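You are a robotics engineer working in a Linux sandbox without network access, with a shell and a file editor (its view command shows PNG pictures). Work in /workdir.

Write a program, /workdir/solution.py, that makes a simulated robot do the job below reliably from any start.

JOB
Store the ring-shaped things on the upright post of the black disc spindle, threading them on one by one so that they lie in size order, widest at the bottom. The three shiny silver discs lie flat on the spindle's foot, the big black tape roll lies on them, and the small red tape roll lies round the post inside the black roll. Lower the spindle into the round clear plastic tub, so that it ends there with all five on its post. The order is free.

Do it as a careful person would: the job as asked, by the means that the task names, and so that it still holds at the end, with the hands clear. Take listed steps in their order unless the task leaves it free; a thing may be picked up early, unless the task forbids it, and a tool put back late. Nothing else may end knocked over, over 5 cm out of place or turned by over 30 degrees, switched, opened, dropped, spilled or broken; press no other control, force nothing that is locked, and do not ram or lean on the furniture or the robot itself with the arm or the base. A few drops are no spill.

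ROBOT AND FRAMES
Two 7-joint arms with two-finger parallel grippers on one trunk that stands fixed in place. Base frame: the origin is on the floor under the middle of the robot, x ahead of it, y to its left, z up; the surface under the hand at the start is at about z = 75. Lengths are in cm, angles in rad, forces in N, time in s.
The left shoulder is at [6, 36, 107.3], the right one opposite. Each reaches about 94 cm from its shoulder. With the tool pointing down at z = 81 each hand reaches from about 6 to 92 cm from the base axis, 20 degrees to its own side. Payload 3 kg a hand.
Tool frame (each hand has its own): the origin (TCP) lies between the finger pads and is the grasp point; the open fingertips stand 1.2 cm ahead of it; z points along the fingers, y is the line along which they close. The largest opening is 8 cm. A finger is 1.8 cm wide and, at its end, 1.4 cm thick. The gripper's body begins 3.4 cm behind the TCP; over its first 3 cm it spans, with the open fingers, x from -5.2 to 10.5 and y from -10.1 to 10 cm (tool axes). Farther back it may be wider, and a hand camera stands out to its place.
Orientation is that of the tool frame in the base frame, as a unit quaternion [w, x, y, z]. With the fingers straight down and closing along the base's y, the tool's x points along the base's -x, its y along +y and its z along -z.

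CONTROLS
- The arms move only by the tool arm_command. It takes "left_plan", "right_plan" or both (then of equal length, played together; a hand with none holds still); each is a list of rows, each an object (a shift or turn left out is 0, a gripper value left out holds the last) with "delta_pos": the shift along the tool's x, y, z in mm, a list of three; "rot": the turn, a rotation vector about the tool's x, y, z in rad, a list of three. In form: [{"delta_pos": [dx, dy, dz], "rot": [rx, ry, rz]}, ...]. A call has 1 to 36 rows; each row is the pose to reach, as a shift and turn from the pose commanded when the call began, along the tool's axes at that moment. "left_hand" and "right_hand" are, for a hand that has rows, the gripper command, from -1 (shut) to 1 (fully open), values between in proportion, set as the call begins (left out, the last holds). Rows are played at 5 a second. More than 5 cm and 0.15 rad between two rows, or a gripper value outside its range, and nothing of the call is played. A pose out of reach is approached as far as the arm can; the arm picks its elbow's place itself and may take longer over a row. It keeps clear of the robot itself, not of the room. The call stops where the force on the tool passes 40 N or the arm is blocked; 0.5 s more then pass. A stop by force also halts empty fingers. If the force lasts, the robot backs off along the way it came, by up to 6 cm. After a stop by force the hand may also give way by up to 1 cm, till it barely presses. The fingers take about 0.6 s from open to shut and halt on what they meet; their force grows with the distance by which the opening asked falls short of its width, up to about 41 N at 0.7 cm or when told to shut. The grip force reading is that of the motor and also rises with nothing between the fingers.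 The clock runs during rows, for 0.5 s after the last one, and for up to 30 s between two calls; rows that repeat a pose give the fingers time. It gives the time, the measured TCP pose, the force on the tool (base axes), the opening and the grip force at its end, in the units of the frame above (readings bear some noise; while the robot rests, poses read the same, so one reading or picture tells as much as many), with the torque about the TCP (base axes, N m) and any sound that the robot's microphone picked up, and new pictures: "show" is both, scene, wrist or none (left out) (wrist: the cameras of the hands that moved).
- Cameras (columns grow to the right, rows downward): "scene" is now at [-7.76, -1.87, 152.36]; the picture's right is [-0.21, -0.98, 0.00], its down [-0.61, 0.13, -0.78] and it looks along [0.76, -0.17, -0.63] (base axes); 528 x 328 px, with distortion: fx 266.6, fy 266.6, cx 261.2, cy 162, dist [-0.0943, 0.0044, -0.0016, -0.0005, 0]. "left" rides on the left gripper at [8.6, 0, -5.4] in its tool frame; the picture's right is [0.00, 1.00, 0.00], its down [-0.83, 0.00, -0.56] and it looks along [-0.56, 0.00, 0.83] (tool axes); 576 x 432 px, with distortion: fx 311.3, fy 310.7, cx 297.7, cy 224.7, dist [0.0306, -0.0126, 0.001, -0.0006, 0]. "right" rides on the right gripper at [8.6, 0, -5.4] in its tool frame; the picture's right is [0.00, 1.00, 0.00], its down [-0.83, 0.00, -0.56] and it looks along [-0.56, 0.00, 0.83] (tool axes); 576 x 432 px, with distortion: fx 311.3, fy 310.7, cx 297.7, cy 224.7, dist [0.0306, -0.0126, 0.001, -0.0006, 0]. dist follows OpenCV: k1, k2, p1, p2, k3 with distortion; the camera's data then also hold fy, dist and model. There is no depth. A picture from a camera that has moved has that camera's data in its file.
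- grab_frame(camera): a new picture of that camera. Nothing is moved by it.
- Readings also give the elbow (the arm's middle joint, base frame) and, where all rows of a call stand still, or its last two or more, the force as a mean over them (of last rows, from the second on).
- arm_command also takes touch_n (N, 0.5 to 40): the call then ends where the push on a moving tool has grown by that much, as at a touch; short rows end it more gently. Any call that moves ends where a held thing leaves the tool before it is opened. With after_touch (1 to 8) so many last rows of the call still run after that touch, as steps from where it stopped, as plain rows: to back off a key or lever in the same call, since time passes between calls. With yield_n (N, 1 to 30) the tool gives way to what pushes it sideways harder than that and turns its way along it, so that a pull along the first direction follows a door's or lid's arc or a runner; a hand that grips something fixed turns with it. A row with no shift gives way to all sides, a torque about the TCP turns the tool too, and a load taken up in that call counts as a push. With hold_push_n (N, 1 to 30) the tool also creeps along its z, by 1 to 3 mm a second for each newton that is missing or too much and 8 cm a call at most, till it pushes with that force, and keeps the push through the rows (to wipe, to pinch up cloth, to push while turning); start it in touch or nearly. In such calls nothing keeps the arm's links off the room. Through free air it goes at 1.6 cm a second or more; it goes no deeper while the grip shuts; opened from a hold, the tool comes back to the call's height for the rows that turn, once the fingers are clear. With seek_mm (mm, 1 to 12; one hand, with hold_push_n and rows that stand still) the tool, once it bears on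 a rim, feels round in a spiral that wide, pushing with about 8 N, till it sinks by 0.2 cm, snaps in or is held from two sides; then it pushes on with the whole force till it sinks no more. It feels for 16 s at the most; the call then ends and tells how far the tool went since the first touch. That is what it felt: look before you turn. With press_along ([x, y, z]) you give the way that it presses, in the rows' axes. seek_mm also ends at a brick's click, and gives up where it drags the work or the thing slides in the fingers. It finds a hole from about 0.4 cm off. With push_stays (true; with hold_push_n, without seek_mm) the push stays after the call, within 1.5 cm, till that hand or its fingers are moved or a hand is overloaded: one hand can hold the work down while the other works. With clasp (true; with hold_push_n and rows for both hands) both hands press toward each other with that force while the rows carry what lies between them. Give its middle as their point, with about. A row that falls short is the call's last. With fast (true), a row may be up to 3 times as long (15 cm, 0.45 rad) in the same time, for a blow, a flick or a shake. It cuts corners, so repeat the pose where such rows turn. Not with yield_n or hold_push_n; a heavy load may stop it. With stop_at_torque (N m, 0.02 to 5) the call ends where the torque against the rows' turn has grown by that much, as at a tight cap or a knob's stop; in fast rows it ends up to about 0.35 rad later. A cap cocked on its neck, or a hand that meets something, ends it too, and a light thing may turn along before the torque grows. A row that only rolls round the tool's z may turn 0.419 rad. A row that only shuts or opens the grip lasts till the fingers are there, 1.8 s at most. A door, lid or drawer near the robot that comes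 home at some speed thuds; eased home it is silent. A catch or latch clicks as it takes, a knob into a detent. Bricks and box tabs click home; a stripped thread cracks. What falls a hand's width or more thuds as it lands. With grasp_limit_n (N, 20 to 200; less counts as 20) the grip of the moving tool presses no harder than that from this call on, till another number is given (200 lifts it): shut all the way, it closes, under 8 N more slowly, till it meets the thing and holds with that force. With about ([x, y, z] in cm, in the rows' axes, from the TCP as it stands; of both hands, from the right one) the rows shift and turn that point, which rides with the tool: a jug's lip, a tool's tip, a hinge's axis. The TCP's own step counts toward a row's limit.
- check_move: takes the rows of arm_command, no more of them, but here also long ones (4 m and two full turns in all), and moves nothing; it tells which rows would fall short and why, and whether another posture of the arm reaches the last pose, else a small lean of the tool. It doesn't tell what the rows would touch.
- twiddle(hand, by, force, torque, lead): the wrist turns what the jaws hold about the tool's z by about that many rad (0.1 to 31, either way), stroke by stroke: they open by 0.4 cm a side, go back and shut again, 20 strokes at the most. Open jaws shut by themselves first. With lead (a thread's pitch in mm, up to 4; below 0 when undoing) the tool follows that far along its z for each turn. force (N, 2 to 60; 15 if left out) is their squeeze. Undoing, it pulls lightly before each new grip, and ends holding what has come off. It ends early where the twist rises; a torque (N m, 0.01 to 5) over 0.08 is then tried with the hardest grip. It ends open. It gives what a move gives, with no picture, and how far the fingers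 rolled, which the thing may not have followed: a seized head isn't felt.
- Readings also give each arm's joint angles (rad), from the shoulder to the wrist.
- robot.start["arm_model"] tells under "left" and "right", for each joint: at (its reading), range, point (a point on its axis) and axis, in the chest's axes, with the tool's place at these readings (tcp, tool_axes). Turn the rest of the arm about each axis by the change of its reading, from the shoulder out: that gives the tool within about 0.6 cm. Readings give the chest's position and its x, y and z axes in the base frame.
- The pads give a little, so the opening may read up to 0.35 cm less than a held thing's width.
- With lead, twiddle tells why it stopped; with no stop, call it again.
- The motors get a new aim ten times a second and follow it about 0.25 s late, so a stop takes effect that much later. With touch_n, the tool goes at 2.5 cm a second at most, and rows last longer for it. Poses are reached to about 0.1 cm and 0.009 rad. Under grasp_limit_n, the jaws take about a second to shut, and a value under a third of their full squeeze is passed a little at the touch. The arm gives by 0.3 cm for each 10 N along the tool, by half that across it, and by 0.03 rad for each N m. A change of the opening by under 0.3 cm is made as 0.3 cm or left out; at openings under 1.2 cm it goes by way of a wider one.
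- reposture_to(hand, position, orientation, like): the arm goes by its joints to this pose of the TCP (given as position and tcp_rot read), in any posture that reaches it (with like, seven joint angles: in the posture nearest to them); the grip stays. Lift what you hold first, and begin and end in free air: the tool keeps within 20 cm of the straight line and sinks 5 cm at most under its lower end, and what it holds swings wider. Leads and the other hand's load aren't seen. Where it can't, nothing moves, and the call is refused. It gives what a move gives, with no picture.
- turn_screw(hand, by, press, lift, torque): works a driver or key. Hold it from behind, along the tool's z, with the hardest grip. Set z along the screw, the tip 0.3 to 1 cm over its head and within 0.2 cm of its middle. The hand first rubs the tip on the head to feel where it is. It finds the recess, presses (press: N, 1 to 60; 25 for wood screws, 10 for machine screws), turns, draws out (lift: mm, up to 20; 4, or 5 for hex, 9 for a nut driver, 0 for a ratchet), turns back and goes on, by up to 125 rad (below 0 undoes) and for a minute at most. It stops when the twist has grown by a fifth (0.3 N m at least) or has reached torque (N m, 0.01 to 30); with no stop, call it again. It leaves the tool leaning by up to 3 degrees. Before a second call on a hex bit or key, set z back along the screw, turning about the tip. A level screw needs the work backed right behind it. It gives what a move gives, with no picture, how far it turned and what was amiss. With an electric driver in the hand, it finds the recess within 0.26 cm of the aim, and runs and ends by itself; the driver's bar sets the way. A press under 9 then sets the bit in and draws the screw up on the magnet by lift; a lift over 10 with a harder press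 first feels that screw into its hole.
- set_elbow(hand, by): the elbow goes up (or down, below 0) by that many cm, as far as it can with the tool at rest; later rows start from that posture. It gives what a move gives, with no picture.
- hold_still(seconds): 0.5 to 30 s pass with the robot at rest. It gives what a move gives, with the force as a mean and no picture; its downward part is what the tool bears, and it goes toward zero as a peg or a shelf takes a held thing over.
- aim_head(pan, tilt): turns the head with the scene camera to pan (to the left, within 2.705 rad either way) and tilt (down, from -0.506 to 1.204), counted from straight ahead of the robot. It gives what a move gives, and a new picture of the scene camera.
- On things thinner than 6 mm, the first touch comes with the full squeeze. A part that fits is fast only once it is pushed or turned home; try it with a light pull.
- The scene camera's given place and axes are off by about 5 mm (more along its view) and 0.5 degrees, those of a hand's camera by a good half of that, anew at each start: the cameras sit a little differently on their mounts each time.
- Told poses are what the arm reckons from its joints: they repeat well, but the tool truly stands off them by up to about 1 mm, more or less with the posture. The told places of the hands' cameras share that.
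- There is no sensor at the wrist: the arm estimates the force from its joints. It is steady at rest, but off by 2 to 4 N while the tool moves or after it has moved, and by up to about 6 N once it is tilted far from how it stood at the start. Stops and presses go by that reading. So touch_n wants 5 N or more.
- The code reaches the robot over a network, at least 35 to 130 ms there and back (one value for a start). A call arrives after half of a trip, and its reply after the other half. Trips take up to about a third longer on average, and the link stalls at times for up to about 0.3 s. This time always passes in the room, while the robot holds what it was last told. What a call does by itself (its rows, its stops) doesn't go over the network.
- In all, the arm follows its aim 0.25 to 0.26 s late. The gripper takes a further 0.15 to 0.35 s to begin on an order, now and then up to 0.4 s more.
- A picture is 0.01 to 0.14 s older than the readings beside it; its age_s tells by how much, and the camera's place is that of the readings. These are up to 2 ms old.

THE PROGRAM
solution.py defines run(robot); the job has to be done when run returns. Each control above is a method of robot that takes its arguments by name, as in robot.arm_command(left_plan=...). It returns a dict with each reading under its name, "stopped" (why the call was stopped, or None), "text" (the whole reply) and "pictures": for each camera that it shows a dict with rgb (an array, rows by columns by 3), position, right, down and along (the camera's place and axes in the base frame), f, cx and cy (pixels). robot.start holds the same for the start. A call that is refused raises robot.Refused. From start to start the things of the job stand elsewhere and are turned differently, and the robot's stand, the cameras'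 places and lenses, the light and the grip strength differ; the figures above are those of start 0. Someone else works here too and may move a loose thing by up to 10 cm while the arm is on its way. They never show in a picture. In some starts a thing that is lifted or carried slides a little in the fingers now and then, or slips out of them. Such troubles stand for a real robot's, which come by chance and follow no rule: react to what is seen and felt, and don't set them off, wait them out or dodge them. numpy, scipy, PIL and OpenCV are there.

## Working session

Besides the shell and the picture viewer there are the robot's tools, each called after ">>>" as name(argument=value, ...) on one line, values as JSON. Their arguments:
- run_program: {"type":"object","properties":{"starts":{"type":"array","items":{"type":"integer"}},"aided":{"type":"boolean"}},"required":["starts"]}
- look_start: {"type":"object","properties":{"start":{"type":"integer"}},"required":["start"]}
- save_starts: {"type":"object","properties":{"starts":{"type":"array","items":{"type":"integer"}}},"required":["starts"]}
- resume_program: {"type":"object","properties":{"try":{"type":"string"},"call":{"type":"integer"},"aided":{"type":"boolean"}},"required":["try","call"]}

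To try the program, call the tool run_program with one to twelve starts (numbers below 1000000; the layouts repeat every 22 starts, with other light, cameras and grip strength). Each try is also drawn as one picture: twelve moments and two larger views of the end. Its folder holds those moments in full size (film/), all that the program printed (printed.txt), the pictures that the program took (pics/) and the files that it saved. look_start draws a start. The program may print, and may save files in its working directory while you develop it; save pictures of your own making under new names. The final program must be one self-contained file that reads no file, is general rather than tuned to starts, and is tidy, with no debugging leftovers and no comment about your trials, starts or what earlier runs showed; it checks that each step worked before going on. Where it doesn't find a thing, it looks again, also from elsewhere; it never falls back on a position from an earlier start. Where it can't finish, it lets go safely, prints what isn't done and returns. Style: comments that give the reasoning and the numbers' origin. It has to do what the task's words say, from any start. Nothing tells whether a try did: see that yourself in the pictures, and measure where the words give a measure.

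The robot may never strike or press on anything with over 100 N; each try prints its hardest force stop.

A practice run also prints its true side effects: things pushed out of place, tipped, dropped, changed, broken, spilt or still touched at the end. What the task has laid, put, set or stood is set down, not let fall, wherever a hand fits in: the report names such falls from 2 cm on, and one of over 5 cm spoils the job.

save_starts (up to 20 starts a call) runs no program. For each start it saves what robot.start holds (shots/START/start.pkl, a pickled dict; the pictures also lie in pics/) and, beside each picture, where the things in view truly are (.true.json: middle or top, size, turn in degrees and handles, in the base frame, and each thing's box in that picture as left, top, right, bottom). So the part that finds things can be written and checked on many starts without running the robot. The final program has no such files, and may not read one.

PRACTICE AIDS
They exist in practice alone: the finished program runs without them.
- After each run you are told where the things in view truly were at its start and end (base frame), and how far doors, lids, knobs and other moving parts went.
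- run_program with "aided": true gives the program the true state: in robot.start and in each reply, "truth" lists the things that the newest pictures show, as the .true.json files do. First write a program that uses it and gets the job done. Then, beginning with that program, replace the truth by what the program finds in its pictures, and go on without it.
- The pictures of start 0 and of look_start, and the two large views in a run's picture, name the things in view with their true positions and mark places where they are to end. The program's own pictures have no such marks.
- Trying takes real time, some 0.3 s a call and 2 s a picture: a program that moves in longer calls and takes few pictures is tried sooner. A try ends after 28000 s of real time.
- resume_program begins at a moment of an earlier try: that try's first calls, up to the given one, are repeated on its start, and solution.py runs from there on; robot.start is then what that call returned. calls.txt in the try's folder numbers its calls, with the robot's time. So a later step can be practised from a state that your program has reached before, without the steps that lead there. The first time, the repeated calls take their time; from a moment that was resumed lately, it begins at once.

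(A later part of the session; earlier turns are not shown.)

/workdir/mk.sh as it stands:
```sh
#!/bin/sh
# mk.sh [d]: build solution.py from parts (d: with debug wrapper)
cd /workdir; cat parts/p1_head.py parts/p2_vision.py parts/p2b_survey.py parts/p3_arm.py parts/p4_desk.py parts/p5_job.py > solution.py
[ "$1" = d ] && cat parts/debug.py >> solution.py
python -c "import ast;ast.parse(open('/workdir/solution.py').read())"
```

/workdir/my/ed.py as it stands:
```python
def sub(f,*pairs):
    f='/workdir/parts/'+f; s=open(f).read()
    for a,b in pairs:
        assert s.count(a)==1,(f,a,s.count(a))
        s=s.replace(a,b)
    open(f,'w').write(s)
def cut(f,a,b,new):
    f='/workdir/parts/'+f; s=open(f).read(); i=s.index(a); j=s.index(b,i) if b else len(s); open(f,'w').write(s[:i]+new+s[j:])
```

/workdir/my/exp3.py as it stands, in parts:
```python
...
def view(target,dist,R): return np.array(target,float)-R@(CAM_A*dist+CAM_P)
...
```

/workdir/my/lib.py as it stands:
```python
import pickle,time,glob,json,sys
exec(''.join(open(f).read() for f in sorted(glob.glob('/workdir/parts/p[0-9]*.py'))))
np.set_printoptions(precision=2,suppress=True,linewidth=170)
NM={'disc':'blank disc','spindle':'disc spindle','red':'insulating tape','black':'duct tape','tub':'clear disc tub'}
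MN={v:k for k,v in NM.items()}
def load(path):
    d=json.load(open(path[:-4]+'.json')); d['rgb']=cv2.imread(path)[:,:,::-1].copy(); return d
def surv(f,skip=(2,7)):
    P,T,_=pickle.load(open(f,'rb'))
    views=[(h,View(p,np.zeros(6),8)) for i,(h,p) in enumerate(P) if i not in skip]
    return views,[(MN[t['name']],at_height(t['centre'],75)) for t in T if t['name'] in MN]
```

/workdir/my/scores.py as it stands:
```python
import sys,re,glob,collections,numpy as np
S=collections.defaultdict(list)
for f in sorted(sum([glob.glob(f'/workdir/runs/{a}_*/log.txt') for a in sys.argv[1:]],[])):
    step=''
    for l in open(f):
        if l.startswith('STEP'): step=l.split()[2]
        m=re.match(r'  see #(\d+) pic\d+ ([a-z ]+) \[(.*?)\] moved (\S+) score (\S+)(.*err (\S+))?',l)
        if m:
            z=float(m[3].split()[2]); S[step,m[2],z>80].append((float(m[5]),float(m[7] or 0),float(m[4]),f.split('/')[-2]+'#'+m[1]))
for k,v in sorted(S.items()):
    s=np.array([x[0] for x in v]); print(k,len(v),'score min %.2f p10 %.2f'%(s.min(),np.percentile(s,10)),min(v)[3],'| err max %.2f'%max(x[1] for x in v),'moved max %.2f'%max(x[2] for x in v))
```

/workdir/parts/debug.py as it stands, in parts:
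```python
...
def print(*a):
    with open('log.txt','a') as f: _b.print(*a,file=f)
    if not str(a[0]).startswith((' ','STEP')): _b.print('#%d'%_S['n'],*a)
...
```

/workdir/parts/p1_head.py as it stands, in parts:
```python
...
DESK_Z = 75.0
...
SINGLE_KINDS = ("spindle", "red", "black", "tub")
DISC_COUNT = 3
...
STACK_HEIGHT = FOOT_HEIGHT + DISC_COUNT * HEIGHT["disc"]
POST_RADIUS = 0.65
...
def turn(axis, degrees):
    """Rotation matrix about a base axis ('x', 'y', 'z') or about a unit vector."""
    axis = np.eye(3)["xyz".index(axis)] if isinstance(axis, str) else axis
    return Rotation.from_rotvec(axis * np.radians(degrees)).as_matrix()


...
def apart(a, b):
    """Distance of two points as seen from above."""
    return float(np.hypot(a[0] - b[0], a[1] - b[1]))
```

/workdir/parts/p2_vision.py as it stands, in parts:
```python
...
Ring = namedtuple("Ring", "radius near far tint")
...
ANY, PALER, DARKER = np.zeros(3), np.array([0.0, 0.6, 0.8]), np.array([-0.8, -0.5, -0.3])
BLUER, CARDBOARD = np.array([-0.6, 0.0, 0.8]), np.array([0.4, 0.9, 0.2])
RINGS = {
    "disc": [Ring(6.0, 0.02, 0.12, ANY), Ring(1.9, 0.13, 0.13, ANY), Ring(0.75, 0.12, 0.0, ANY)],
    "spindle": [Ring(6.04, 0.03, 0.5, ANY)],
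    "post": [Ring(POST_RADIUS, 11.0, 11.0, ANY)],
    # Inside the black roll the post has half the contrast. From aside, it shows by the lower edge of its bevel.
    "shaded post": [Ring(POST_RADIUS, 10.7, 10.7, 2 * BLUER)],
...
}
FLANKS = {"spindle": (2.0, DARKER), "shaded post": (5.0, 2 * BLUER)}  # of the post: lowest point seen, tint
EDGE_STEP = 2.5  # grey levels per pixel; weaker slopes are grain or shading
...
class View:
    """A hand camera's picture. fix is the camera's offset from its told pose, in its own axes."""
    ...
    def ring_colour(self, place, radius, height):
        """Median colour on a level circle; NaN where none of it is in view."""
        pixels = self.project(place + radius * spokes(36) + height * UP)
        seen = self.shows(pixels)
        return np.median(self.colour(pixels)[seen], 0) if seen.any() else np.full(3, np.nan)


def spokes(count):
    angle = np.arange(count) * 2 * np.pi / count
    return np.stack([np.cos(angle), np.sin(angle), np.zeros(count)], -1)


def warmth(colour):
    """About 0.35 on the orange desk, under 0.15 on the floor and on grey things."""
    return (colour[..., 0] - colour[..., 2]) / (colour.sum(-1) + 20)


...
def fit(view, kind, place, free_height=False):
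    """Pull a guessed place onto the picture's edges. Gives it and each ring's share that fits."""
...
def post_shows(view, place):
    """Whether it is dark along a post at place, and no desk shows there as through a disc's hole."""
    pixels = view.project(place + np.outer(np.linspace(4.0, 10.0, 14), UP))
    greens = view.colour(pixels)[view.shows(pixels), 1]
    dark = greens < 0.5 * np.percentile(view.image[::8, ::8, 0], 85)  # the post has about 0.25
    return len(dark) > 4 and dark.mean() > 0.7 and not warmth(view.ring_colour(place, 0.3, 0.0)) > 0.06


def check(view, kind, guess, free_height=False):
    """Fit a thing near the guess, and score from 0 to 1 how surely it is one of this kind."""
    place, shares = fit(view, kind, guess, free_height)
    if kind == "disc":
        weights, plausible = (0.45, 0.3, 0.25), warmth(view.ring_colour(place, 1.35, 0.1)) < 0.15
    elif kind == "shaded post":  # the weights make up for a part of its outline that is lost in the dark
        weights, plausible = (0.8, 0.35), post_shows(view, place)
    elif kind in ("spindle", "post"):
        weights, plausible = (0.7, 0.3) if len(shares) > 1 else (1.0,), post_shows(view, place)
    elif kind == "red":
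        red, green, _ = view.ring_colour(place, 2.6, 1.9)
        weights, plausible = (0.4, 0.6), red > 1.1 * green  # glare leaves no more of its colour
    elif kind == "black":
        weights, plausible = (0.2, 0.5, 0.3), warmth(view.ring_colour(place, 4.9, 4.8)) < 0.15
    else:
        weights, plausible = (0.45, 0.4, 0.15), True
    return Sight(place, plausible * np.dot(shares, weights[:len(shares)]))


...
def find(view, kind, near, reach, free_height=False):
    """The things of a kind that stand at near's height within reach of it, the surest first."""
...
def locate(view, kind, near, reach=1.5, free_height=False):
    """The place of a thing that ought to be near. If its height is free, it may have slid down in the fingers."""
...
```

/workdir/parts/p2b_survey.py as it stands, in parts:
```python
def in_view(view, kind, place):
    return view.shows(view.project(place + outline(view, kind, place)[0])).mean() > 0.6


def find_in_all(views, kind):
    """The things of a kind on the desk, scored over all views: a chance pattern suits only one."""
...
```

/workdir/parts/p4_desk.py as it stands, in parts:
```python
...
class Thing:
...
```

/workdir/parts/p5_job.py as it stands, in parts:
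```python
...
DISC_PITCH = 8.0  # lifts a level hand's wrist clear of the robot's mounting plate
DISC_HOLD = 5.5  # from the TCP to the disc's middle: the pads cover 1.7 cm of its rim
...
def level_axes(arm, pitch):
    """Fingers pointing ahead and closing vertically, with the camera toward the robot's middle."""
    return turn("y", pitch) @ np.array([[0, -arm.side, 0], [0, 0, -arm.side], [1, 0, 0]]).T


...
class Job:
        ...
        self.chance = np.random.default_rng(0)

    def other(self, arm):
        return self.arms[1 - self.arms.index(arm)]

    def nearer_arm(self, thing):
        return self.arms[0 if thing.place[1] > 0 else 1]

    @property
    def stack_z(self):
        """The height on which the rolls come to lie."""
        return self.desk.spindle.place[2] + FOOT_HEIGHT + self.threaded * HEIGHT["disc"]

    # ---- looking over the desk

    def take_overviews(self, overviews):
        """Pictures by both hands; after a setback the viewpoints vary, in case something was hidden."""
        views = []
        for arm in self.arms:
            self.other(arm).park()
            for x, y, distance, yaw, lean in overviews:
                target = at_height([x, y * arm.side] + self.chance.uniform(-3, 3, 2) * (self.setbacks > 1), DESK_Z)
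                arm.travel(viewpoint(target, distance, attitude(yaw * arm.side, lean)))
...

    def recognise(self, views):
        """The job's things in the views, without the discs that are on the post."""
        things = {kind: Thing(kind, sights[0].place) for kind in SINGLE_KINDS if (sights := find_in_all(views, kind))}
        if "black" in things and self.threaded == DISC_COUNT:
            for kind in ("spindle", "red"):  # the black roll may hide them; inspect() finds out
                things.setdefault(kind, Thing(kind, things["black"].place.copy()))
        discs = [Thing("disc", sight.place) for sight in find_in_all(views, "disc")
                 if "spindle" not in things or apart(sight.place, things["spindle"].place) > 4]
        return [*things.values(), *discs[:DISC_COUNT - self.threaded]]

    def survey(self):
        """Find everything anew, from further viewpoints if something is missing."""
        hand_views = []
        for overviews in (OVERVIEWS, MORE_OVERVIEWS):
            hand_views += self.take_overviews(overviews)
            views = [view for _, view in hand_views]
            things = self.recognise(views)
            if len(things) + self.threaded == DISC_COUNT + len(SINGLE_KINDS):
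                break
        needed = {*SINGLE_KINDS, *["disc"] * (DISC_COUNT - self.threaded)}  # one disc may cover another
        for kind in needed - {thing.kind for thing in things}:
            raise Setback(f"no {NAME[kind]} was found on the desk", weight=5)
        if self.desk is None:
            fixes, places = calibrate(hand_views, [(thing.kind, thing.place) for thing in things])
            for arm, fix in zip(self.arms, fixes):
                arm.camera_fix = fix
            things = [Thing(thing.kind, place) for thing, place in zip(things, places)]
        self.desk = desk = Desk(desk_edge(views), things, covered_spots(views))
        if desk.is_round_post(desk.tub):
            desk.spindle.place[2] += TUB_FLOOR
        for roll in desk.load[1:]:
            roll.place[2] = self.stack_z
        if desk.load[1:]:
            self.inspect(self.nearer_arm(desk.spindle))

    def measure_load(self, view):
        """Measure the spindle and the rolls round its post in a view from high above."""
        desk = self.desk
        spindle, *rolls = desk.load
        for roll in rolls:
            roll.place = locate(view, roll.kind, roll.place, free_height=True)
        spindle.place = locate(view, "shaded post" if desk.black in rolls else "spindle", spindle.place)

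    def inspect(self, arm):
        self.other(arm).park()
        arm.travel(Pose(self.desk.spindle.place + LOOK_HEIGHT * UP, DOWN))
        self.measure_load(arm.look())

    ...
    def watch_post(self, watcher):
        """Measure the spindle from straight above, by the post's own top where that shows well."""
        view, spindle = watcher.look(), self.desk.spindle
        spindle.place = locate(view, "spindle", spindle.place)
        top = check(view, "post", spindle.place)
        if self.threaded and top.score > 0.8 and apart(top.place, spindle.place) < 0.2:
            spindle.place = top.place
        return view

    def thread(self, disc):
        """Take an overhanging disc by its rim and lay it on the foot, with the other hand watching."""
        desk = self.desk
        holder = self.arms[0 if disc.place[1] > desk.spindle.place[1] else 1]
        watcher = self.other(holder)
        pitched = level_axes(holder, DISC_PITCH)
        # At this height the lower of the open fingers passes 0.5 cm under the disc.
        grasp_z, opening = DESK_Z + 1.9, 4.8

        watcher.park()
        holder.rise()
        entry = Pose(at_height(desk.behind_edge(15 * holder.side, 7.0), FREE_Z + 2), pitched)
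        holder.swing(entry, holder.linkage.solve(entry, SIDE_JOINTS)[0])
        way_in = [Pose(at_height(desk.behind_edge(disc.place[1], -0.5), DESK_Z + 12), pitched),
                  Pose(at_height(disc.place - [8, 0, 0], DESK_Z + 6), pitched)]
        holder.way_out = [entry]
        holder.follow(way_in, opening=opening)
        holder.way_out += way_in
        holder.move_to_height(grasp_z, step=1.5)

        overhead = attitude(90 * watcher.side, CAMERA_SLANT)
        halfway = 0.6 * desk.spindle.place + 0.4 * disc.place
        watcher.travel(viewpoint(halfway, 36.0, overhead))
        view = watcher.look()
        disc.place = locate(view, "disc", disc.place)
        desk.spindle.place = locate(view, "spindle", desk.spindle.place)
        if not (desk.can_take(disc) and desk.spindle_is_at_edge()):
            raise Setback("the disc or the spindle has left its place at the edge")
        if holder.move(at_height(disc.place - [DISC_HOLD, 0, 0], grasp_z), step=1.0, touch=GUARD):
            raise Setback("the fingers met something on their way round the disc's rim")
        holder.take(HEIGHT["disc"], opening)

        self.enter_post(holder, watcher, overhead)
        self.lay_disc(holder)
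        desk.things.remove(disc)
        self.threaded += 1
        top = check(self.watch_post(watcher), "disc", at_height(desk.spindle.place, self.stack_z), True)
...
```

```bash
cd /workdir && cat runs/023_start12/log.txt
```

```text
8 0 37.5 -24 FAIL [ 38.36 -24.13  81.98] [0.92, 0.429, -0.094, 2.971, -2.332, 1.58, -1.36] [19.1, -20.0, 132.61]
 back a pose was out of the right hand's reach
8 0 37.5 -22 ok [ 37.51 -21.91  76.92] [0.97, 0.665, -0.024, 2.824, -2.201, 1.623, -1.278] [20.8, -14.69, 127.11]
8 0 37.5 -20 ok [ 37.54 -20.09  76.86] [1.005, 0.656, -0.019, 2.794, -2.166, 1.59, -1.311] [19.99, -14.3, 127.29]
8 0 37.5 -17 ok [ 37.53 -16.87  76.94] [1.045, 0.642, -0.002, 2.742, -2.112, 1.552, -1.358] [18.79, -13.91, 127.7]
8 0 36.3 -20 ok [ 36.26 -19.99  76.85] [1.031, 0.66, 0.003, 2.806, -2.121, 1.599, -1.292] [19.31, -13.8, 127.2]
8 0 36.3 -10 ok [36.35 -9.77 76.97] [1.126, 0.644, 0.047, 2.616, -1.983, 1.503, -1.473] [16.7, -12.8, 127.6]
8 0 36.3 0 ok [3.644e+01 4.000e-02 7.701e+01] [1.18, 0.693, 0.079, 2.388, -1.89, 1.457, -1.646] [15.49, -11.2, 126.41]
12 0 37.5 -24 FAIL [ 37.45 -23.99  79.51] [0.935, 0.49, -0.086, 2.937, -2.314, 1.525, -1.328] [19.71, -18.62, 131.3]
8 15 37.5 -24 FAIL [ 42.4  -23.48  87.76] [1.656, 0.272, -1.054, 3.032, -2.81, 1.375, -1.333] [12.09, -22.99, 136.6]
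 back a pose was out of the right hand's reach
8 -15 37.5 -24 ok [ 37.39 -23.98  76.88] [1.002, 0.653, -0.028, 2.759, -1.929, 1.506, -1.309] [20.09, -14.5, 127.4]
8 0 42.5 -24 ok [ 42.64 -24.02  81.03] [0.855, 0.48, -0.159, 2.875, -2.452, 1.548, -1.386] [21.28, -20.4, 131.59]
8 0 42.5 -27 ok [ 42.52 -27.01  80.83] [0.808, 0.497, -0.194, 2.909, -2.527, 1.592, -1.349] [22.51, -21.12, 131.2]
```

```bash
cd /workdir && cat > my/t10.py <<'EOF'
exec(open('/workdir/my/lib.py').read())
RINGS['stack']=[Ring(6.02,0.03,STACK_HEIGHT,ANY)]; FLANKS['stack']=(4.0,ANY)
RINGS['stack2']=[Ring(6.0,STACK_HEIGHT,STACK_HEIGHT,ANY)]; FLANKS['stack2']=(4.0,ANY)
import re
R=[]
for d in sorted(glob.glob('runs/02[12]_*')):
    L=open(d+'/log.txt').read(); sp=np.array([float(x) for x in re.search(r"move_roll \('red'.*?\)\) \[(.*?)\]",L)[1].split()]); sp[2]=75
    fs=sorted(glob.glob(d+'/pics/*t.png')); on=False
    for f in fs:
        c=json.load(open(f[:-4]+'.json')); p=np.array(c['position'])
        if not on and not(abs(p[2]-90.6)<.5 and p[1]>20): continue
        on=True
        if p[2]<102.5: continue
        v=View(load(f),np.zeros(6),8)
        if not in_view(v,'spindle',sp): continue
        if find(v,'black',sp+[0,0,1],3,True): break
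        red=bool(find(v,'red',sp+[0,0,1],3,True)); r=[red,abs(apart(p,sp)-8.6)<.6]
        for k in('spindle','stack','stack2'):
            r.append(max((lambda q,s:post_shows(v,q)*np.average(s,weights=(.7,.3)[:len(s)]))(*fit(v,k,sp+o,True)) for o in [np.zeros(3),*.5*spokes(4)]))
        R.append(r)
R=np.array(R,float)
for red in (0,1):
    for dn in (0,1):
        m=R[(R[:,0]==red)&(R[:,1]==dn)][:,2:]
        if len(m): print(red,dn,len(m),m.min(0),np.median(m,0))
print(R[R[:,1]==0])
EOF
python my/t10.py
```

```text
0 0 7 [0.   0.44 0.45] [0.42 0.82 0.84]
0 1 1 [0. 0. 0.] [0. 0. 0.]
1 0 9 [0. 0. 0.] [0.79 0.77 0.77]
1 1 12 [0.76 0.81 0.82] [0.8  0.86 0.87]
[[0.   0.   0.38 0.52 0.53]
 [0.   0.   0.42 0.44 0.45]
 [0.   0.   0.34 0.46 0.45]
 [0.   0.   0.82 0.82 0.84]
 [0.   0.   0.94 0.98 0.92]
 [0.   0.   0.96 0.96 0.89]
 [0.   0.   0.   0.89 0.93]
 [1.   0.   0.81 0.82 0.89]
 [1.   0.   0.   0.   0.  ]
 [1.   0.   0.79 0.84 0.87]
 [1.   0.   0.89 0.68 0.62]
 [1.   0.   0.8  0.84 0.83]
 [1.   0.   0.74 0.81 0.86]
 [1.   0.   0.   0.   0.  ]
 [1.   0.   0.73 0.77 0.77]
 [1.   0.   0.92 0.69 0.62]]
```

```bash
cd /workdir && python - <<'EOF'
exec(open('my/ed.py').read())
sub('p2_vision.py',
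('''    "post": [Ring(POST_RADIUS, 11.0''','''    "stack": [Ring(6.02, 0.03, STACK_HEIGHT, ANY)],  # the spindle with all discs on its foot
    "post": [Ring(POST_RADIUS, 11.0'''),
('''FLANKS = {"spindle": (2.0, DARKER), "shaded post": (5.0, 2 * BLUER)}  # of the post: lowest point seen, tint''',
'''# The post's flanks: the height from which they show, and their tint.
FLANKS = {"spindle": (2.0, DARKER), "stack": (4.0, ANY), "shaded post": (5.0, 2 * BLUER)}'''),
('''    """Whether it is dark along a post at place, and no desk shows there as through a disc's hole."""''','''    """Whether it is dark along a post at place."""'''),
(''' and dark.mean() > 0.7 and not warmth(view.ring_colour(place, 0.3, 0.0)) > 0.06''',''' and dark.mean() > 0.7'''),
('''    elif kind in ("spindle", "post"):
        weights, plausible = (0.7, 0.3) if len(shares) > 1 else (1.0,), post_shows(view, place)
''','''    elif kind in ("spindle", "stack", "post"):
        # The foot is as wide as a disc, but no desk shows in its middle.
        holed = kind == "spindle" and warmth(view.ring_colour(place, 0.3, 0.0)) > 0.06
        weights, plausible = (0.7, 0.3) if len(shares) > 1 else (1.0,), post_shows(view, place) and not holed
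'''))
sub('p5_job.py',
('''    # ---- looking over the desk
''','''    def outline_kind(self, kind):
        return "stack" if kind == "spindle" and self.threaded == DISC_COUNT else kind

    # ---- looking over the desk
'''),
('''        things = {kind: Thing(kind, sights[0].place) for kind in SINGLE_KINDS if (sights := find_in_all(views, kind))}
''','''        things = {kind: Thing(kind, sights[0].place) for kind in SINGLE_KINDS
                  if (sights := find_in_all(views, self.outline_kind(kind)))}
'''),
('''        spindle.place = locate(view, "shaded post" if desk.black in rolls else "spindle", spindle.place)
''','''        kind = "shaded post" if desk.black in rolls else self.outline_kind("spindle")
        spindle.place = locate(view, kind, spindle.place)
'''),
('''        spindle.place = locate(view, "spindle", spindle.place)
        top''','''        spindle.place = locate(view, self.outline_kind("spindle"), spindle.place)
        top'''),
('''        pitched = level_axes(holder, DISC_PITCH)
        # At this height''','''        # Far from the middle the fingers point a little outward, which keeps the wrist off the shoulder.
        outward = turn("z", 1.5 * holder.side * max(0.0, holder.side * disc.place[1] - 18))
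        pitched, ahead = outward @ level_axes(holder, DISC_PITCH), outward[:, 0]
        # At this height'''),
('''FREE_Z + 2), pitched)''','''FREE_Z + 2), level_axes(holder, DISC_PITCH))'''),
('''disc.place - [8, 0, 0], DESK_Z + 6)''','''disc.place - 8 * ahead, DESK_Z + 6)'''),
('''disc.place - [DISC_HOLD, 0, 0], grasp_z)''','''disc.place - DISC_HOLD * ahead, grasp_z)'''))
EOF
cat > my/t11.py <<'EOF'
# false "stack"/"red" finds in surveys with the black roll on
exec(open('/workdir/my/lib.py').read())
def sv(d,a,b):
    fs=[f for f in sorted(glob.glob(f'runs/{d}/pics/*t.png')) if a<=int(f.split('/')[-1][:3])<=b]
    return [View(load(f),np.zeros(6),8) for f in fs]
for d,a,b in [('018_start3',241,258),('018_start0',221,238),('018_start4',341,357),('018_start6',327,343),('018_start2',201,216),('018_start2',231,247)]:
    V=sv(d,a,b); print(d,len(V))
    for k in ('stack','red','black','tub','disc'): print('  ',k,[(s.place[:2].round(1).tolist(),round(s.score,2)) for s in find_in_all(V,k)])
EOF
python my/t11.py | sed 's/np.float64//g'
```

```text
018_start3 8
   stack [([54.3, -2.5], (0.78)), ([54.8, -5.1], (0.73))]
   red [([54.1, -2.7], (1.99))]
   black [([54.0, -3.0], (3.55))]
   tub [([54.5, -36.2], (2.65))]
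   disc []
018_start0 8
   stack [([54.0, -2.8], (0.7))]
   red [([54.3, -2.9], (0.71))]
   black [([54.4, -3.3], (3.6))]
   tub [([60.7, -29.0], (3.62))]
   disc []
018_start4 8
   stack [([53.7, -7.1], (0.96))]
   red [([54.5, -7.4], (2.48))]
   black [([54.4, -7.4], (2.77))]
   tub [([61.6, -39.8], (2.65))]
   disc []
018_start6 8
   stack [([54.2, 2.5], (1.89))]
   red [([54.6, 2.1], (1.0))]
   black [([54.5, 2.1], (3.55))]
   tub [([56.0, -33.2], (2.58))]
   disc []
018_start2 8
   stack [([59.7, -3.3], (3.56)), ([71.2, -20.3], (2.16))]
   red [([77.5, 41.4], (1.0))]
   black [([71.4, -20.1], (2.94))]
   tub [([59.1, -37.3], (2.87))]
   disc [([59.7, -3.3], (4.99))]
018_start2 8
   stack [([59.8, -3.3], (4.76)), ([71.1, -20.3], (1.18))]
   red [([77.3, 41.7], (1.0))]
   black [([71.4, -20.6], (2.94))]
   tub [([59.1, -37.3], (2.87))]
   disc [([59.8, -3.2], (5.0))]
```

```bash
cd /workdir && python - <<'EOF'
exec(open('my/ed.py').read())
cut('p5_job.py','    def recognise(','    def survey(','''    def recognise(self, views):
        """The job's things in the views, without the discs that are on the post."""
        def found(kind, lookalike=None):
            return [sight.place for sight in find_in_all(views, kind)
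                    if lookalike not in places or apart(sight.place, places[lookalike]) > 4]

        places = {}
        for kind in ("red", "black", "tub"):
            places.update(zip([kind], found(kind)))
        if spindles := found(self.spindle_outline, "black"):
            places["spindle"] = spindles[0]
        elif "black" in places and self.threaded == DISC_COUNT:  # inspect() shows whether they are under it
            places = {"spindle": places["black"].copy(), "red": places["black"].copy(), **places}
        discs = found("disc", "spindle")[:DISC_COUNT - self.threaded]
        return [Thing(*item) for item in places.items()] + [Thing("disc", place) for place in discs]

''')
sub('p5_job.py',('''    def outline_kind(self, kind):
        return "stack" if kind == "spindle" and self.threaded == DISC_COUNT else kind
''','''    @property
    def spindle_outline(self):
        return "stack" if self.threaded == DISC_COUNT else "spindle"
'''),('else self.outline_kind("spindle")','else self.spindle_outline'),('locate(view, self.outline_kind("spindle")','locate(view, self.spindle_outline'),
('''            places.update(zip([kind], found(kind)))
''','''            if candidates := found(kind):
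                places[kind] = candidates[0]
'''))
EOF
./mk.sh d
```

```text
(no output)
```

>>> run_program(starts=[16,17,18,19,20,21,22,23,24,25], aided=true)

```text
start 16: the program ran to its end; ended at 430 s after 214 calls; force stops 0; side effects: none; picture: runs/024_start16/film.png
truly, at the start (base frame, cm): blank disc middle [56.4, 24.1, 75.1], turned 176.0 degrees; disc spindle middle [67.5, 5.0, 80.5], turned -90.0 degrees; blank disc middle [54.5, 4.0, 75.1], turned -90.0 degrees; blank disc middle [52.8, -9.6, 75.1], turned -1.0 degrees; duct tape middle [67.5, -12.0, 77.4], turned -90.0 degrees; insulating tape middle [71.1, 27.2, 75.9], turned -19.0 degrees; clear disc tub middle [54.8, -35.7, 78.6], turned 151.0 degrees
truly, at the end (base frame, cm): blank disc middle [54.4, -35.4, 76.3], turned 169.0 degrees; disc spindle middle [54.4, -35.4, 80.9], turned -90.0 degrees; duct tape middle [54.6, -35.4, 78.7], turned -90.0 degrees; insulating tape middle [54.5, -35.4, 77.3], turned -19.0 degrees; clear disc tub middle [54.4, -35.3, 78.6], turned 151.0 degrees
truly, parts that move: clock start and pause key slides from 0 (shut) to 2 (open) mm: -0 at the start, -0 to -0 on the way, -0 at the end; clock lever turns from -4 (shut) to 4 (open) degrees: 3.5 at the start, 3.5 to 3.5 on the way, 3.5 at the end; clock plus one minute key slides from 0 (shut) to 2 (open) mm: -0 at the start, -0 to -0 on the way, -0 at the end; clock reset key slides from 0 (shut) to 2 (open) mm: -0 at the start, -0 to -0 on the way, -0 at the end; kitchen scale tare button slides from 0 (shut) to 2 (open) mm: -0 at the start, -0 to -0 on the way, -0 at the end; far chessboard half turns from 180 (shut) to 0 (open) degrees: -0 at the start, -0 to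 -0 on the way, -0 at the end; tester clear key slides from 0 (shut) to 2 (open) mm: -0 at the start, -0 to -0 on the way, -0 at the end; tester ping key slides from 0 (shut) to 2 (open) mm: -0 at the start, -0 to -0 on the way, -0 at the end
#22 Setback: the disc is not where it was expected
#214 Done: the spindle is in the tub with all five on its post

start 17: the program ran to its end; ended at 359 s after 189 calls; force stops 0; side effects: none; picture: runs/024_start17/film.png
truly, at the start (base frame, cm): blank disc middle [59.9, 31.7, 75.1], turned 126.0 degrees; disc spindle middle [72.5, 5.0, 80.5], turned -90.0 degrees; blank disc middle [59.5, 4.0, 75.1], turned -90.0 degrees; blank disc middle [59.5, -12.0, 75.1], turned -90.0 degrees; duct tape middle [72.5, -12.0, 77.4], turned -90.0 degrees; insulating tape middle [78.2, 29.6, 75.9], turned -171.0 degrees; clear disc tub middle [69.4, -32.7, 78.6], turned 92.0 degrees; kitchen scale tare button middle [81.9, -37.5, 76.9], slid to -0.0 (shut 0.0, open 0.2); clock reset key middle [81.5, -15.0, 76.7], slid to -0.0 (shut 0.0, open 0.2); clock lever middle [85.8, -12.0, 80.0], turned to 3.5 degrees (shut -4.0, open 4.0); clock plus one minute key middle [81.5, -12.6, 76.7], slid to -0.0 (shut 0.0, open 0.2); clock start and pause key middle [81.5, -10.2, 76.7], slid to -0.0 (shut 0.0, open 0.2); chess clock middle [84.5, -12.0, 77.3], turned -90.0 degrees; kitchen scale middle [90.5, -32.0, 75.9], turned -90.0 degrees
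truly, at the end (base frame, cm): blank disc middle [69.5, -32.4, 76.3], turned 116.0 degrees; disc spindle middle [69.5, -32.3, 80.9], turned -90.0 degrees; duct tape middle [69.4, -32.4, 78.7], turned -90.0 degrees; insulating tape middle [69.5, -32.3, 77.3], turned -169.0 degrees; clear disc tub middle [69.5, -32.3, 78.6], turned 91.0 degrees
truly, parts that move: kitchen scale tare button slides from 0 (shut) to 2 (open) mm: -0 at the start, -0 to -0 on the way, -0 at the end; clock reset key slides from 0 (shut) to 2 (open) mm: -0 at the start, -0 to -0 on the way, -0 at the end; clock lever turns from -4 (shut) to 4 (open) degrees: 3.5 at the start, 3.5 to 3.5 on the way, 3.5 at the end; clock plus one minute key slides from 0 (shut) to 2 (open) mm: -0 at the start, -0 to -0 on the way, -0 at the end; clock start and pause key slides from 0 (shut) to 2 (open) mm: -0 at the start, -0 to -0 on the way, -0 at the end; far chessboard half turns from 180 (shut) to 0 (open) degrees: -0 at the start, -0 to -0 on the way, -0 at the end; tester clear key slides from 0 (shut) to 2 (open) mm: -0 at the start, -0 to -0 on the way, -0 at the end
#189 Done: the spindle is in the tub with all five on its post

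start 18: the program ran to its end; ended at 378 s after 195 calls; force stops 0; side effects: none; picture: runs/024_start18/film.png
truly, at the start (base frame, cm): blank disc middle [55.6, 29.3, 75.1], turned -179.0 degrees; disc spindle middle [67.5, 10.0, 80.5], turned -90.0 degrees; blank disc middle [53.3, 7.1, 75.1], turned 175.0 degrees; blank disc middle [54.5, -7.0, 75.1], turned -90.0 degrees; duct tape middle [67.5, -7.0, 77.4], turned -90.0 degrees; insulating tape middle [69.5, 50.6, 75.9], turned -98.0 degrees; clear disc tub middle [62.3, -22.6, 78.6], turned -171.0 degrees; clock lever middle [80.8, -7.0, 80.0], turned to 3.5 degrees (shut -4.0, open 4.0); clock reset key middle [76.5, -10.0, 76.7], slid to -0.0 (shut 0.0, open 0.2); clock plus one minute key middle [76.5, -7.6, 76.7], slid to -0.0 (shut 0.0, open 0.2); clock start and pause key middle [76.5, -5.2, 76.7], slid to -0.0 (shut 0.0, open 0.2); chess clock middle [79.5, -7.0, 77.3], turned -90.0 degrees; kitchen scale tare button middle [76.9, -32.5, 76.9], slid to -0.0 (shut 0.0, open 0.2)
truly, at the end (base frame, cm): blank disc middle [62.3, -22.2, 76.3], turned 174.0 degrees; disc spindle middle [62.4, -22.2, 80.9], turned -90.0 degrees; duct tape middle [62.5, -22.1, 78.7], turned -91.0 degrees; insulating tape middle [62.3, -22.1, 77.3], turned -98.0 degrees; clear disc tub middle [62.3, -22.2, 78.6], turned -170.0 degrees
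truly, parts that move: clock lever turns from -4 (shut) to 4 (open) degrees: 3.5 at the start, 3.5 to 3.5 on the way, 3.5 at the end; clock reset key slides from 0 (shut) to 2 (open) mm: -0 at the start, -0 to -0 on the way, -0 at the end; clock plus one minute key slides from 0 (shut) to 2 (open) mm: -0 at the start, -0 to -0 on the way, -0 at the end; clock start and pause key slides from 0 (shut) to 2 (open) mm: -0 at the start, -0 to -0 on the way, -0 at the end; kitchen scale tare button slides from 0 (shut) to 2 (open) mm: -0 at the start, -0 to -0 on the way, -0 at the end; far chessboard half turns from 180 (shut) to 0 (open) degrees: -0 at the start, -0 to -0 on the way, -0 at the end; carton lid turns from 0 (shut) to 150 (open) degrees: -0 at the start, -0 to -0 on the way, -0 at the end; tester ping key slides from 0 (shut) to 2 (open) mm: -0 at the start, -0 to -0 on the way, -0 at the end
#195 Done: the spindle is in the tub with all five on its post

start 19: the program ran to its end; ended at 377 s after 201 calls; force stops 0; side effects: none; picture: runs/024_start19/film.png
truly, at the start (base frame, cm): blank disc middle [58.0, 21.9, 75.1], turned 25.0 degrees; disc spindle middle [67.5, 5.0, 80.5], turned -90.0 degrees; blank disc middle [54.5, 4.0, 75.1], turned -90.0 degrees; blank disc middle [54.5, -12.0, 75.1], turned -90.0 degrees; duct tape middle [67.5, -12.0, 77.4], turned -90.0 degrees; insulating tape middle [56.8, 43.3, 75.9], turned -118.0 degrees; clear disc tub middle [56.8, -30.5, 78.6], turned 163.0 degrees; clock lever middle [80.8, -12.0, 80.0], turned to 3.5 degrees (shut -4.0, open 4.0); clock reset key middle [76.5, -15.0, 76.7], slid to -0.0 (shut 0.0, open 0.2); clock plus one minute key middle [76.5, -12.6,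 76.7], slid to -0.0 (shut 0.0, open 0.2); spare white queen middle [77.2, 10.5, 76.5], turned -90.0 degrees; clock start and pause key middle [76.5, -10.2, 76.7], slid to -0.0 (shut 0.0, open 0.2); chess clock middle [79.5, -12.0, 77.3], turned -90.0 degrees; wooden piece tray middle [78.2, 13.5, 75.7], turned -86.0 degrees; kitchen scale tare button middle [76.9, -37.5, 76.9], slid to -0.0 (shut 0.0, open 0.2); spare black queen middle [79.7, 9.7, 76.5], turned -90.0 degrees
truly, at the end (base frame, cm): blank disc middle [56.7, -30.1, 76.3], turned 18.0 degrees; disc spindle middle [56.7, -30.1, 80.9], turned -90.0 degrees; duct tape middle [56.8, -30.0, 78.7], turned -90.0 degrees; insulating tape middle [56.8, -30.1, 77.3], turned -118.0 degrees; clear disc tub middle [56.8, -30.1, 78.6], turned 163.0 degrees
truly, parts that move: clock lever turns from -4 (shut) to 4 (open) degrees: 3.5 at the start, 3.5 to 3.5 on the way, 3.5 at the end; clock reset key slides from 0 (shut) to 2 (open) mm: -0 at the start, -0 to -0 on the way, -0 at the end; clock plus one minute key slides from 0 (shut) to 2 (open) mm: -0 at the start, -0 to -0 on the way, -0 at the end; clock start and pause key slides from 0 (shut) to 2 (open) mm: -0 at the start, -0 to -0 on the way, -0 at the end; kitchen scale tare button slides from 0 (shut) to 2 (open) mm: -0 at the start, -0 to -0 on the way, -0 at the end; far chessboard half turns from 180 (shut) to 0 (open) degrees: -0 at the start, -0 to -0 on the way, -0 at the end; carton lid turns from 0 (shut) to 150 (open) degrees: -0 at the start, -0 to -0 on the way, -0 at the end; tester ping key slides from 0 (shut) to 2 (open) mm: -0 at the start, -0 to -0 on the way, -0 at the end
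#201 Done: the spindle is in the tub with all five on its post

start 20: the program ran to its end; ended at 381 s after 195 calls; force stops 0; side effects: none; picture: runs/024_start20/film.png
truly, at the start (base frame, cm): blank disc middle [48.8, 23.9, 75.1], turned 158.0 degrees; disc spindle middle [62.5, 0.0, 80.5], turned -90.0 degrees; blank disc middle [47.9, -0.8, 75.1], turned -90.0 degrees; blank disc middle [49.5, -17.0, 75.1], turned -90.0 degrees; duct tape middle [62.5, -17.0, 77.4], turned -90.0 degrees; insulating tape middle [64.1, 35.3, 75.9], turned -61.0 degrees; clear disc tub middle [57.4, -33.5, 78.6], turned 128.0 degrees; clock reset key middle [71.5, -20.0, 76.7], slid to -0.0 (shut 0.0, open 0.2); clock lever middle [75.8, -17.0, 80.0], turned to 3.5 degrees (shut -4.0, open 4.0); clock plus one minute key middle [71.5, -17.6, 76.7], slid to -0.0 (shut 0.0, open 0.2); clock start and pause key middle [71.5, -15.2, 76.7], slid to -0.0 (shut 0.0, open 0.2); chess clock middle [74.5, -17.0, 77.3], turned -90.0 degrees; kitchen scale tare button middle [71.9, -42.5, 76.9], slid to -0.0 (shut 0.0, open 0.2)
truly, at the end (base frame, cm): blank disc middle [57.3, -33.1, 76.3], turned 151.0 degrees; disc spindle middle [57.3, -33.2, 80.9], turned -90.0 degrees; blank disc middle [57.3, -33.1, 76.2], turned -89.0 degrees; duct tape middle [57.3, -33.1, 78.7], turned -90.0 degrees; insulating tape middle [57.3, -33.1, 77.3], turned -60.0 degrees; clear disc tub middle [57.3, -33.1, 78.6], turned 128.0 degrees; kitchen scale tare button middle [71.9, -42.5, 76.9], slid to -0.0 (shut 0.0, open 0.2)
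truly, parts that move: clock reset key slides from 0 (shut) to 2 (open) mm: -0 at the start, -0 to -0 on the way, -0 at the end; clock lever turns from -4 (shut) to 4 (open) degrees: 3.5 at the start, 3.5 to 3.5 on the way, 3.5 at the end; clock plus one minute key slides from 0 (shut) to 2 (open) mm: -0 at the start, -0 to -0 on the way, -0 at the end; clock start and pause key slides from 0 (shut) to 2 (open) mm: -0 at the start, -0 to -0 on the way, -0 at the end; kitchen scale tare button slides from 0 (shut) to 2 (open) mm: -0 at the start, -0 to -0 on the way, -0 at the end; far chessboard half turns from 180 (shut) to 0 (open) degrees: -0 at the start, -0 to -0 on the way, -0 at the end; carton lid turns from 0 (shut) to 150 (open) degrees: -0 at the start, -0 to -0 on the way, -0 at the end
#195 Done: the spindle is in the tub with all five on its post

start 21: the program ran to its end; ended at 372 s after 192 calls; force stops 0; side effects: none; picture: runs/024_start21/film.png
truly, at the start (base frame, cm): blank disc middle [48.6, 27.4, 75.1], turned -4.0 degrees; disc spindle middle [62.5, 5.0, 80.5], turned -90.0 degrees; blank disc middle [48.4, 2.1, 75.1], turned 176.0 degrees; blank disc middle [49.5, -12.0, 75.1], turned -90.0 degrees; duct tape middle [62.5, -12.0, 77.4], turned -90.0 degrees; insulating tape middle [67.4, 30.7, 75.9], turned -105.0 degrees; clear disc tub middle [50.0, -32.5, 78.6], turned 73.0 degrees; kitchen scale tare button middle [71.9, -37.5, 76.9], slid to -0.0 (shut 0.0, open 0.2); spare white queen middle [72.2, 10.5, 76.5], turned -90.0 degrees; wooden piece tray middle [73.2, 13.5, 75.7], turned -86.0 degrees; clock reset key middle [71.5, -15.0, 76.7], slid to -0.0 (shut 0.0, open 0.2); clock lever middle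 [75.8, -12.0, 80.0], turned to 3.5 degrees (shut -4.0, open 4.0); spare black queen middle [74.7, 9.7, 76.5], turned -90.0 degrees; white rook middle [79.6, 24.6, 77.0], turned -98.0 degrees; white knight middle [79.6, 26.1, 77.0], turned 4.0 degrees; clock plus one minute key middle [71.5, -12.6, 76.7], slid to -0.0 (shut 0.0, open 0.2)
truly, at the end (base frame, cm): blank disc middle [50.1, -32.0, 76.3], turned -12.0 degrees; disc spindle middle [50.2, -32.1, 80.9], turned -90.0 degrees; duct tape middle [50.1, -32.2, 78.7], turned -90.0 degrees; insulating tape middle [50.2, -32.1, 77.3], turned -105.0 degrees; clear disc tub middle [50.1, -32.1, 78.6], turned 74.0 degrees; kitchen scale tare button middle [71.9, -37.5, 76.9], slid to -0.0 (shut 0.0, open 0.2)
truly, parts that move: kitchen scale tare button slides from 0 (shut) to 2 (open) mm: -0 at the start, -0 to -0 on the way, -0 at the end; clock reset key slides from 0 (shut) to 2 (open) mm: -0 at the start, -0 to -0 on the way, -0 at the end; clock lever turns from -4 (shut) to 4 (open) degrees: 3.5 at the start, 3.5 to 3.5 on the way, 3.5 at the end; clock plus one minute key slides from 0 (shut) to 2 (open) mm: -0 at the start, -0 to -0 on the way, -0 at the end; clock start and pause key slides from 0 (shut) to 2 (open) mm: -0 at the start, -0 to -0 on the way, -0 at the end; tester clear key slides from 0 (shut) to 2 (open) mm: -0 at the start, -0 to -0 on the way, -0 at the end; far chessboard half turns from 180 (shut) to 0 (open) degrees: -0 at the start, -0 to -0 on the way, -0 at the end
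#192 Done: the spindle is in the tub with all five on its post

start 22: the program ran to its end; ended at 374 s after 191 calls; force stops 0; side effects: none; picture: runs/024_start22/film.png
truly, at the start (base frame, cm): blank disc middle [54.2, 30.2, 75.1], turned 116.0 degrees; disc spindle middle [67.5, 10.0, 80.5], turned -90.0 degrees; blank disc middle [54.5, 9.0, 75.1], turned -90.0 degrees; blank disc middle [54.5, -7.0, 75.1], turned -90.0 degrees; duct tape middle [67.5, -7.0, 77.4], turned -90.0 degrees; insulating tape middle [70.3, 37.4, 75.9], turned -172.0 degrees; clear disc tub middle [60.8, -29.2, 78.6], turned -142.0 degrees; clock lever middle [80.8, -7.0, 80.0], turned to 3.5 degrees (shut -4.0, open 4.0); clock reset key middle [76.5, -10.0, 76.7], slid to -0.0 (shut 0.0, open 0.2); clock plus one minute key middle [76.5, -7.6, 76.7], slid to -0.0 (shut 0.0, open 0.2); clock start and pause key middle [76.5, -5.2, 76.7], slid to -0.0 (shut 0.0, open 0.2); kitchen scale tare button middle [76.9, -32.5, 76.9], slid to -0.0 (shut 0.0, open 0.2); chess clock middle [79.5, -7.0, 77.3], turned -90.0 degrees; kitchen scale middle [85.5, -27.0, 75.9], turned -90.0 degrees; spare white queen middle [77.2, 15.5, 76.5], turned -90.0 degrees; wooden piece tray middle [78.2, 18.5, 75.7], turned -86.0 degrees
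truly, at the end (base frame, cm): blank disc middle [60.7, -28.8, 76.3], turned 109.0 degrees; disc spindle middle [60.8, -28.8, 80.9], turned -90.0 degrees; blank disc middle [60.8, -28.8, 76.0], turned -90.0 degrees; duct tape middle [60.8, -28.8, 78.7], turned -90.0 degrees; insulating tape middle [60.8, -28.8, 77.3], turned -172.0 degrees; clear disc tub middle [60.7, -28.9, 78.6], turned -142.0 degrees
truly, parts that move: clock lever turns from -4 (shut) to 4 (open) degrees: 3.5 at the start, 3.5 to 3.5 on the way, 3.5 at the end; clock reset key slides from 0 (shut) to 2 (open) mm: -0 at the start, -0 to -0 on the way, -0 at the end; clock plus one minute key slides from 0 (shut) to 2 (open) mm: -0 at the start, -0 to -0 on the way, -0 at the end; clock start and pause key slides from 0 (shut) to 2 (open) mm: -0 at the start, -0 to -0 on the way, -0 at the end; kitchen scale tare button slides from 0 (shut) to 2 (open) mm: -0 at the start, -0 to -0 on the way, -0 at the end; far chessboard half turns from 180 (shut) to 0 (open) degrees: -0 at the start, -0 to -0 on the way, -0 at the end; carton lid turns from 0 (shut) to 150 (open) degrees: -0 at the start, -0 to -0 on the way, -0 at the end; tester clear key slides from 0 (shut) to 2 (open) mm: -0 at the start, -0 to -0 on the way, -0 at the end
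#191 Done: the spindle is in the tub with all five on its post

start 23: the program ran to its end; ended at 369 s after 196 calls; force stops 0; side effects: none; picture: runs/024_start23/film.png
truly, at the start (base frame, cm): blank disc middle [50.6, 29.0, 75.1], turned 90.0 degrees; disc spindle middle [62.5, 10.0, 80.5], turned -90.0 degrees; blank disc middle [49.5, 9.0, 75.1], turned -90.0 degrees; blank disc middle [49.5, -7.0, 75.1], turned -90.0 degrees; duct tape middle [62.5, -7.0, 77.4], turned -90.0 degrees; insulating tape middle [64.9, 52.0, 75.9], turned -63.0 degrees; clear disc tub middle [50.8, -25.8, 78.6], turned 101.0 degrees; clock lever middle [75.8, -7.0, 80.0], turned to 3.5 degrees (shut -4.0, open 4.0); clock reset key middle [71.5, -10.0, 76.7], slid to -0.0 (shut 0.0, open 0.2)
truly, at the end (base frame, cm): blank disc middle [50.7, -25.4, 76.3], turned 82.0 degrees; disc spindle middle [50.7, -25.4, 80.9], turned -90.0 degrees; blank disc middle [50.6, -25.5, 76.0], turned -90.0 degrees; blank disc middle [50.7, -25.4, 76.2], turned -90.0 degrees; duct tape middle [50.5, -25.4, 78.7], turned -91.0 degrees; insulating tape middle [50.7, -25.4, 77.3], turned -62.0 degrees; clear disc tub middle [50.7, -25.4, 78.6], turned 101.0 degrees; kitchen scale tare button middle [71.9, -32.5, 76.9], slid to -0.0 (shut 0.0, open 0.2)
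truly, parts that move: clock lever turns from -4 (shut) to 4 (open) degrees: 3.5 at the start, 3.5 to 3.5 on the way, 3.5 at the end; clock reset key slides from 0 (shut) to 2 (open) mm: -0 at the start, -0 to -0 on the way, -0 at the end; kitchen scale tare button slides from 0 (shut) to 2 (open) mm: -0 at the start, -0 to -0 on the way, -0 at the end; clock start and pause key slides from 0 (shut) to 2 (open) mm: -0 at the start, -0 to -0 on the way, -0 at the end; clock plus one minute key slides from 0 (shut) to 2 (open) mm: -0 at the start, -0 to -0 on the way, -0 at the end; tester clear key slides from 0 (shut) to 2 (open) mm: -0 at the start, -0 to -0 on the way, -0 at the end; tester ping key slides from 0 (shut) to 2 (open) mm: -0 at the start, -0 to -0 on the way, -0 at the end; far chessboard half turns from 180 (shut) to 0 (open) degrees: -0 at the start, -0 to -0 on the way, -0 at the end
#196 Done: the spindle is in the tub with all five on its post

start 24: the program ran to its end; ended at 389 s after 200 calls; force stops 0; side effects: none; picture: runs/024_start24/film.png
truly, at the start (base frame, cm): blank disc middle [59.0, 25.7, 75.1], turned 155.0 degrees; disc spindle middle [72.5, 5.0, 80.5], turned -90.0 degrees; blank disc middle [59.5, 4.0, 75.1], turned -90.0 degrees; blank disc middle [57.5, -9.5, 75.1], turned 87.0 degrees; duct tape middle [71.0, -20.4, 77.4], turned -74.0 degrees; insulating tape middle [78.3, 43.1, 75.9], turned 168.0 degrees; clear disc tub middle [59.2, -37.7, 78.6], turned 162.0 degrees; white queen middle [89.6, 30.8, 77.2], turned -78.0 degrees; white king middle [89.6, 29.2, 77.3], turned -90.0 degrees; white knight middle [89.5, 33.8, 77.0], turned 14.0 degrees; white bishop middle [89.6, 32.3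, 77.1], turned -61.0 degrees; white bishop middle [89.6, 27.7, 77.1], turned -64.0 degrees; white rook middle [89.6, 35.4, 77.0], turned -61.0 degrees; white knight middle [89.6, 26.1, 77.0], turned 4.0 degrees; white rook middle [89.6, 24.6, 77.0], turned -98.0 degrees; wooden piece tray middle [83.2, 13.5, 75.7], turned -86.0 degrees
truly, at the end (base frame, cm): blank disc middle [59.2, -37.3, 76.3], turned 147.0 degrees; disc spindle middle [59.2, -37.3, 80.9], turned -90.0 degrees; duct tape middle [59.2, -37.2, 78.7], turned -75.0 degrees; insulating tape middle [59.2, -37.3, 77.3], turned 166.0 degrees; clear disc tub middle [59.1, -37.3, 78.6], turned 162.0 degrees
truly, parts that move: clock start and pause key slides from 0 (shut) to 2 (open) mm: -0 at the start, -0 to -0 on the way, -0 at the end; clock plus one minute key slides from 0 (shut) to 2 (open) mm: -0 at the start, -0 to -0 on the way, -0 at the end; clock lever turns from -4 (shut) to 4 (open) degrees: 3.5 at the start, 3.5 to 3.5 on the way, 3.5 at the end; clock reset key slides from 0 (shut) to 2 (open) mm: -0 at the start, -0 to -0 on the way, -0 at the end; kitchen scale tare button slides from 0 (shut) to 2 (open) mm: -0 at the start, -0 to -0 on the way, -0 at the end; far chessboard half turns from 180 (shut) to 0 (open) degrees: -0 at the start, -0 to -0 on the way, -0 at the end; carton lid turns from 0 (shut) to 150 (open) degrees: -0 at the start, -0 to -0 on the way, -0 at the end; tester clear key slides from 0 (shut) to 2 (open) mm: -0 at the start, -0 to -0 on the way, -0 at the end
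#200 Done: the spindle is in the tub with all five on its post

start 25: the program ran to its end; ended at 379 s after 201 calls; force stops 0; side effects: none; picture: runs/024_start25/film.png
truly, at the start (base frame, cm): blank disc middle [58.8, 26.3, 75.1], turned 76.0 degrees; disc spindle middle [67.5, 0.0, 80.5], turned -90.0 degrees; blank disc middle [54.5, -1.0, 75.1], turned -90.0 degrees; blank disc middle [53.2, -15.2, 75.1], turned 12.0 degrees; duct tape middle [68.6, -18.4, 77.4], turned 179.0 degrees; insulating tape middle [62.5, 39.3, 75.9], turned 22.0 degrees; clear disc tub middle [54.9, -35.9, 78.6], turned -163.0 degrees; white rook middle [84.6, 19.6, 77.0], turned -98.0 degrees; white knight middle [84.6, 21.1, 77.0], turned 4.0 degrees; wooden piece tray middle [78.2, 8.5, 75.7], turned -86.0 degrees; white king middle [84.6, 24.2, 77.3], turned -90.0 degrees; white bishop middle [84.6, 22.7, 77.1], turned -64.0 degrees; white queen middle [84.6, 25.8, 77.2], turned -78.0 degrees; spare white queen middle [77.2, 5.5, 76.5], turned -90.0 degrees; white bishop middle [84.6, 27.3, 77.1], turned -61.0 degrees; white knight middle [84.5, 28.8, 77.0], turned 14.0 degrees
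truly, at the end (base frame, cm): blank disc middle [54.8, -35.4, 76.3], turned 68.0 degrees; disc spindle middle [54.8, -35.4, 80.9], turned -91.0 degrees; blank disc middle [54.8, -35.4, 76.0], turned -91.0 degrees; duct tape middle [54.8, -35.3, 78.7], turned 177.0 degrees; insulating tape middle [54.8, -35.4, 77.3], turned 22.0 degrees; clear disc tub middle [54.7, -35.5, 78.6], turned -164.0 degrees
truly, parts that move: clock lever turns from -4 (shut) to 4 (open) degrees: 3.5 at the start, 3.5 to 3.5 on the way, 3.5 at the end; tester ping key slides from 0 (shut) to 2 (open) mm: -0 at the start, -0 to -0 on the way, -0 at the end; tester clear key slides from 0 (shut) to 2 (open) mm: -0 at the start, -0 to -0 on the way, -0 at the end; kitchen scale tare button slides from 0 (shut) to 2 (open) mm: -0 at the start, -0 to -0 on the way, -0 at the end; clock start and pause key slides from 0 (shut) to 2 (open) mm: -0 at the start, -0 to -0 on the way, -0 at the end; clock reset key slides from 0 (shut) to 2 (open) mm: -0 at the start, -0 to -0 on the way, -0 at the end; clock plus one minute key slides from 0 (shut) to 2 (open) mm: -0 at the start, -0 to -0 on the way, -0 at the end; far chessboard half turns from 180 (shut) to 0 (open) degrees: -0 at the start, -0 to -0 on the way, -0 at the end
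#201 Done: the spindle is in the tub with all five on its post
```

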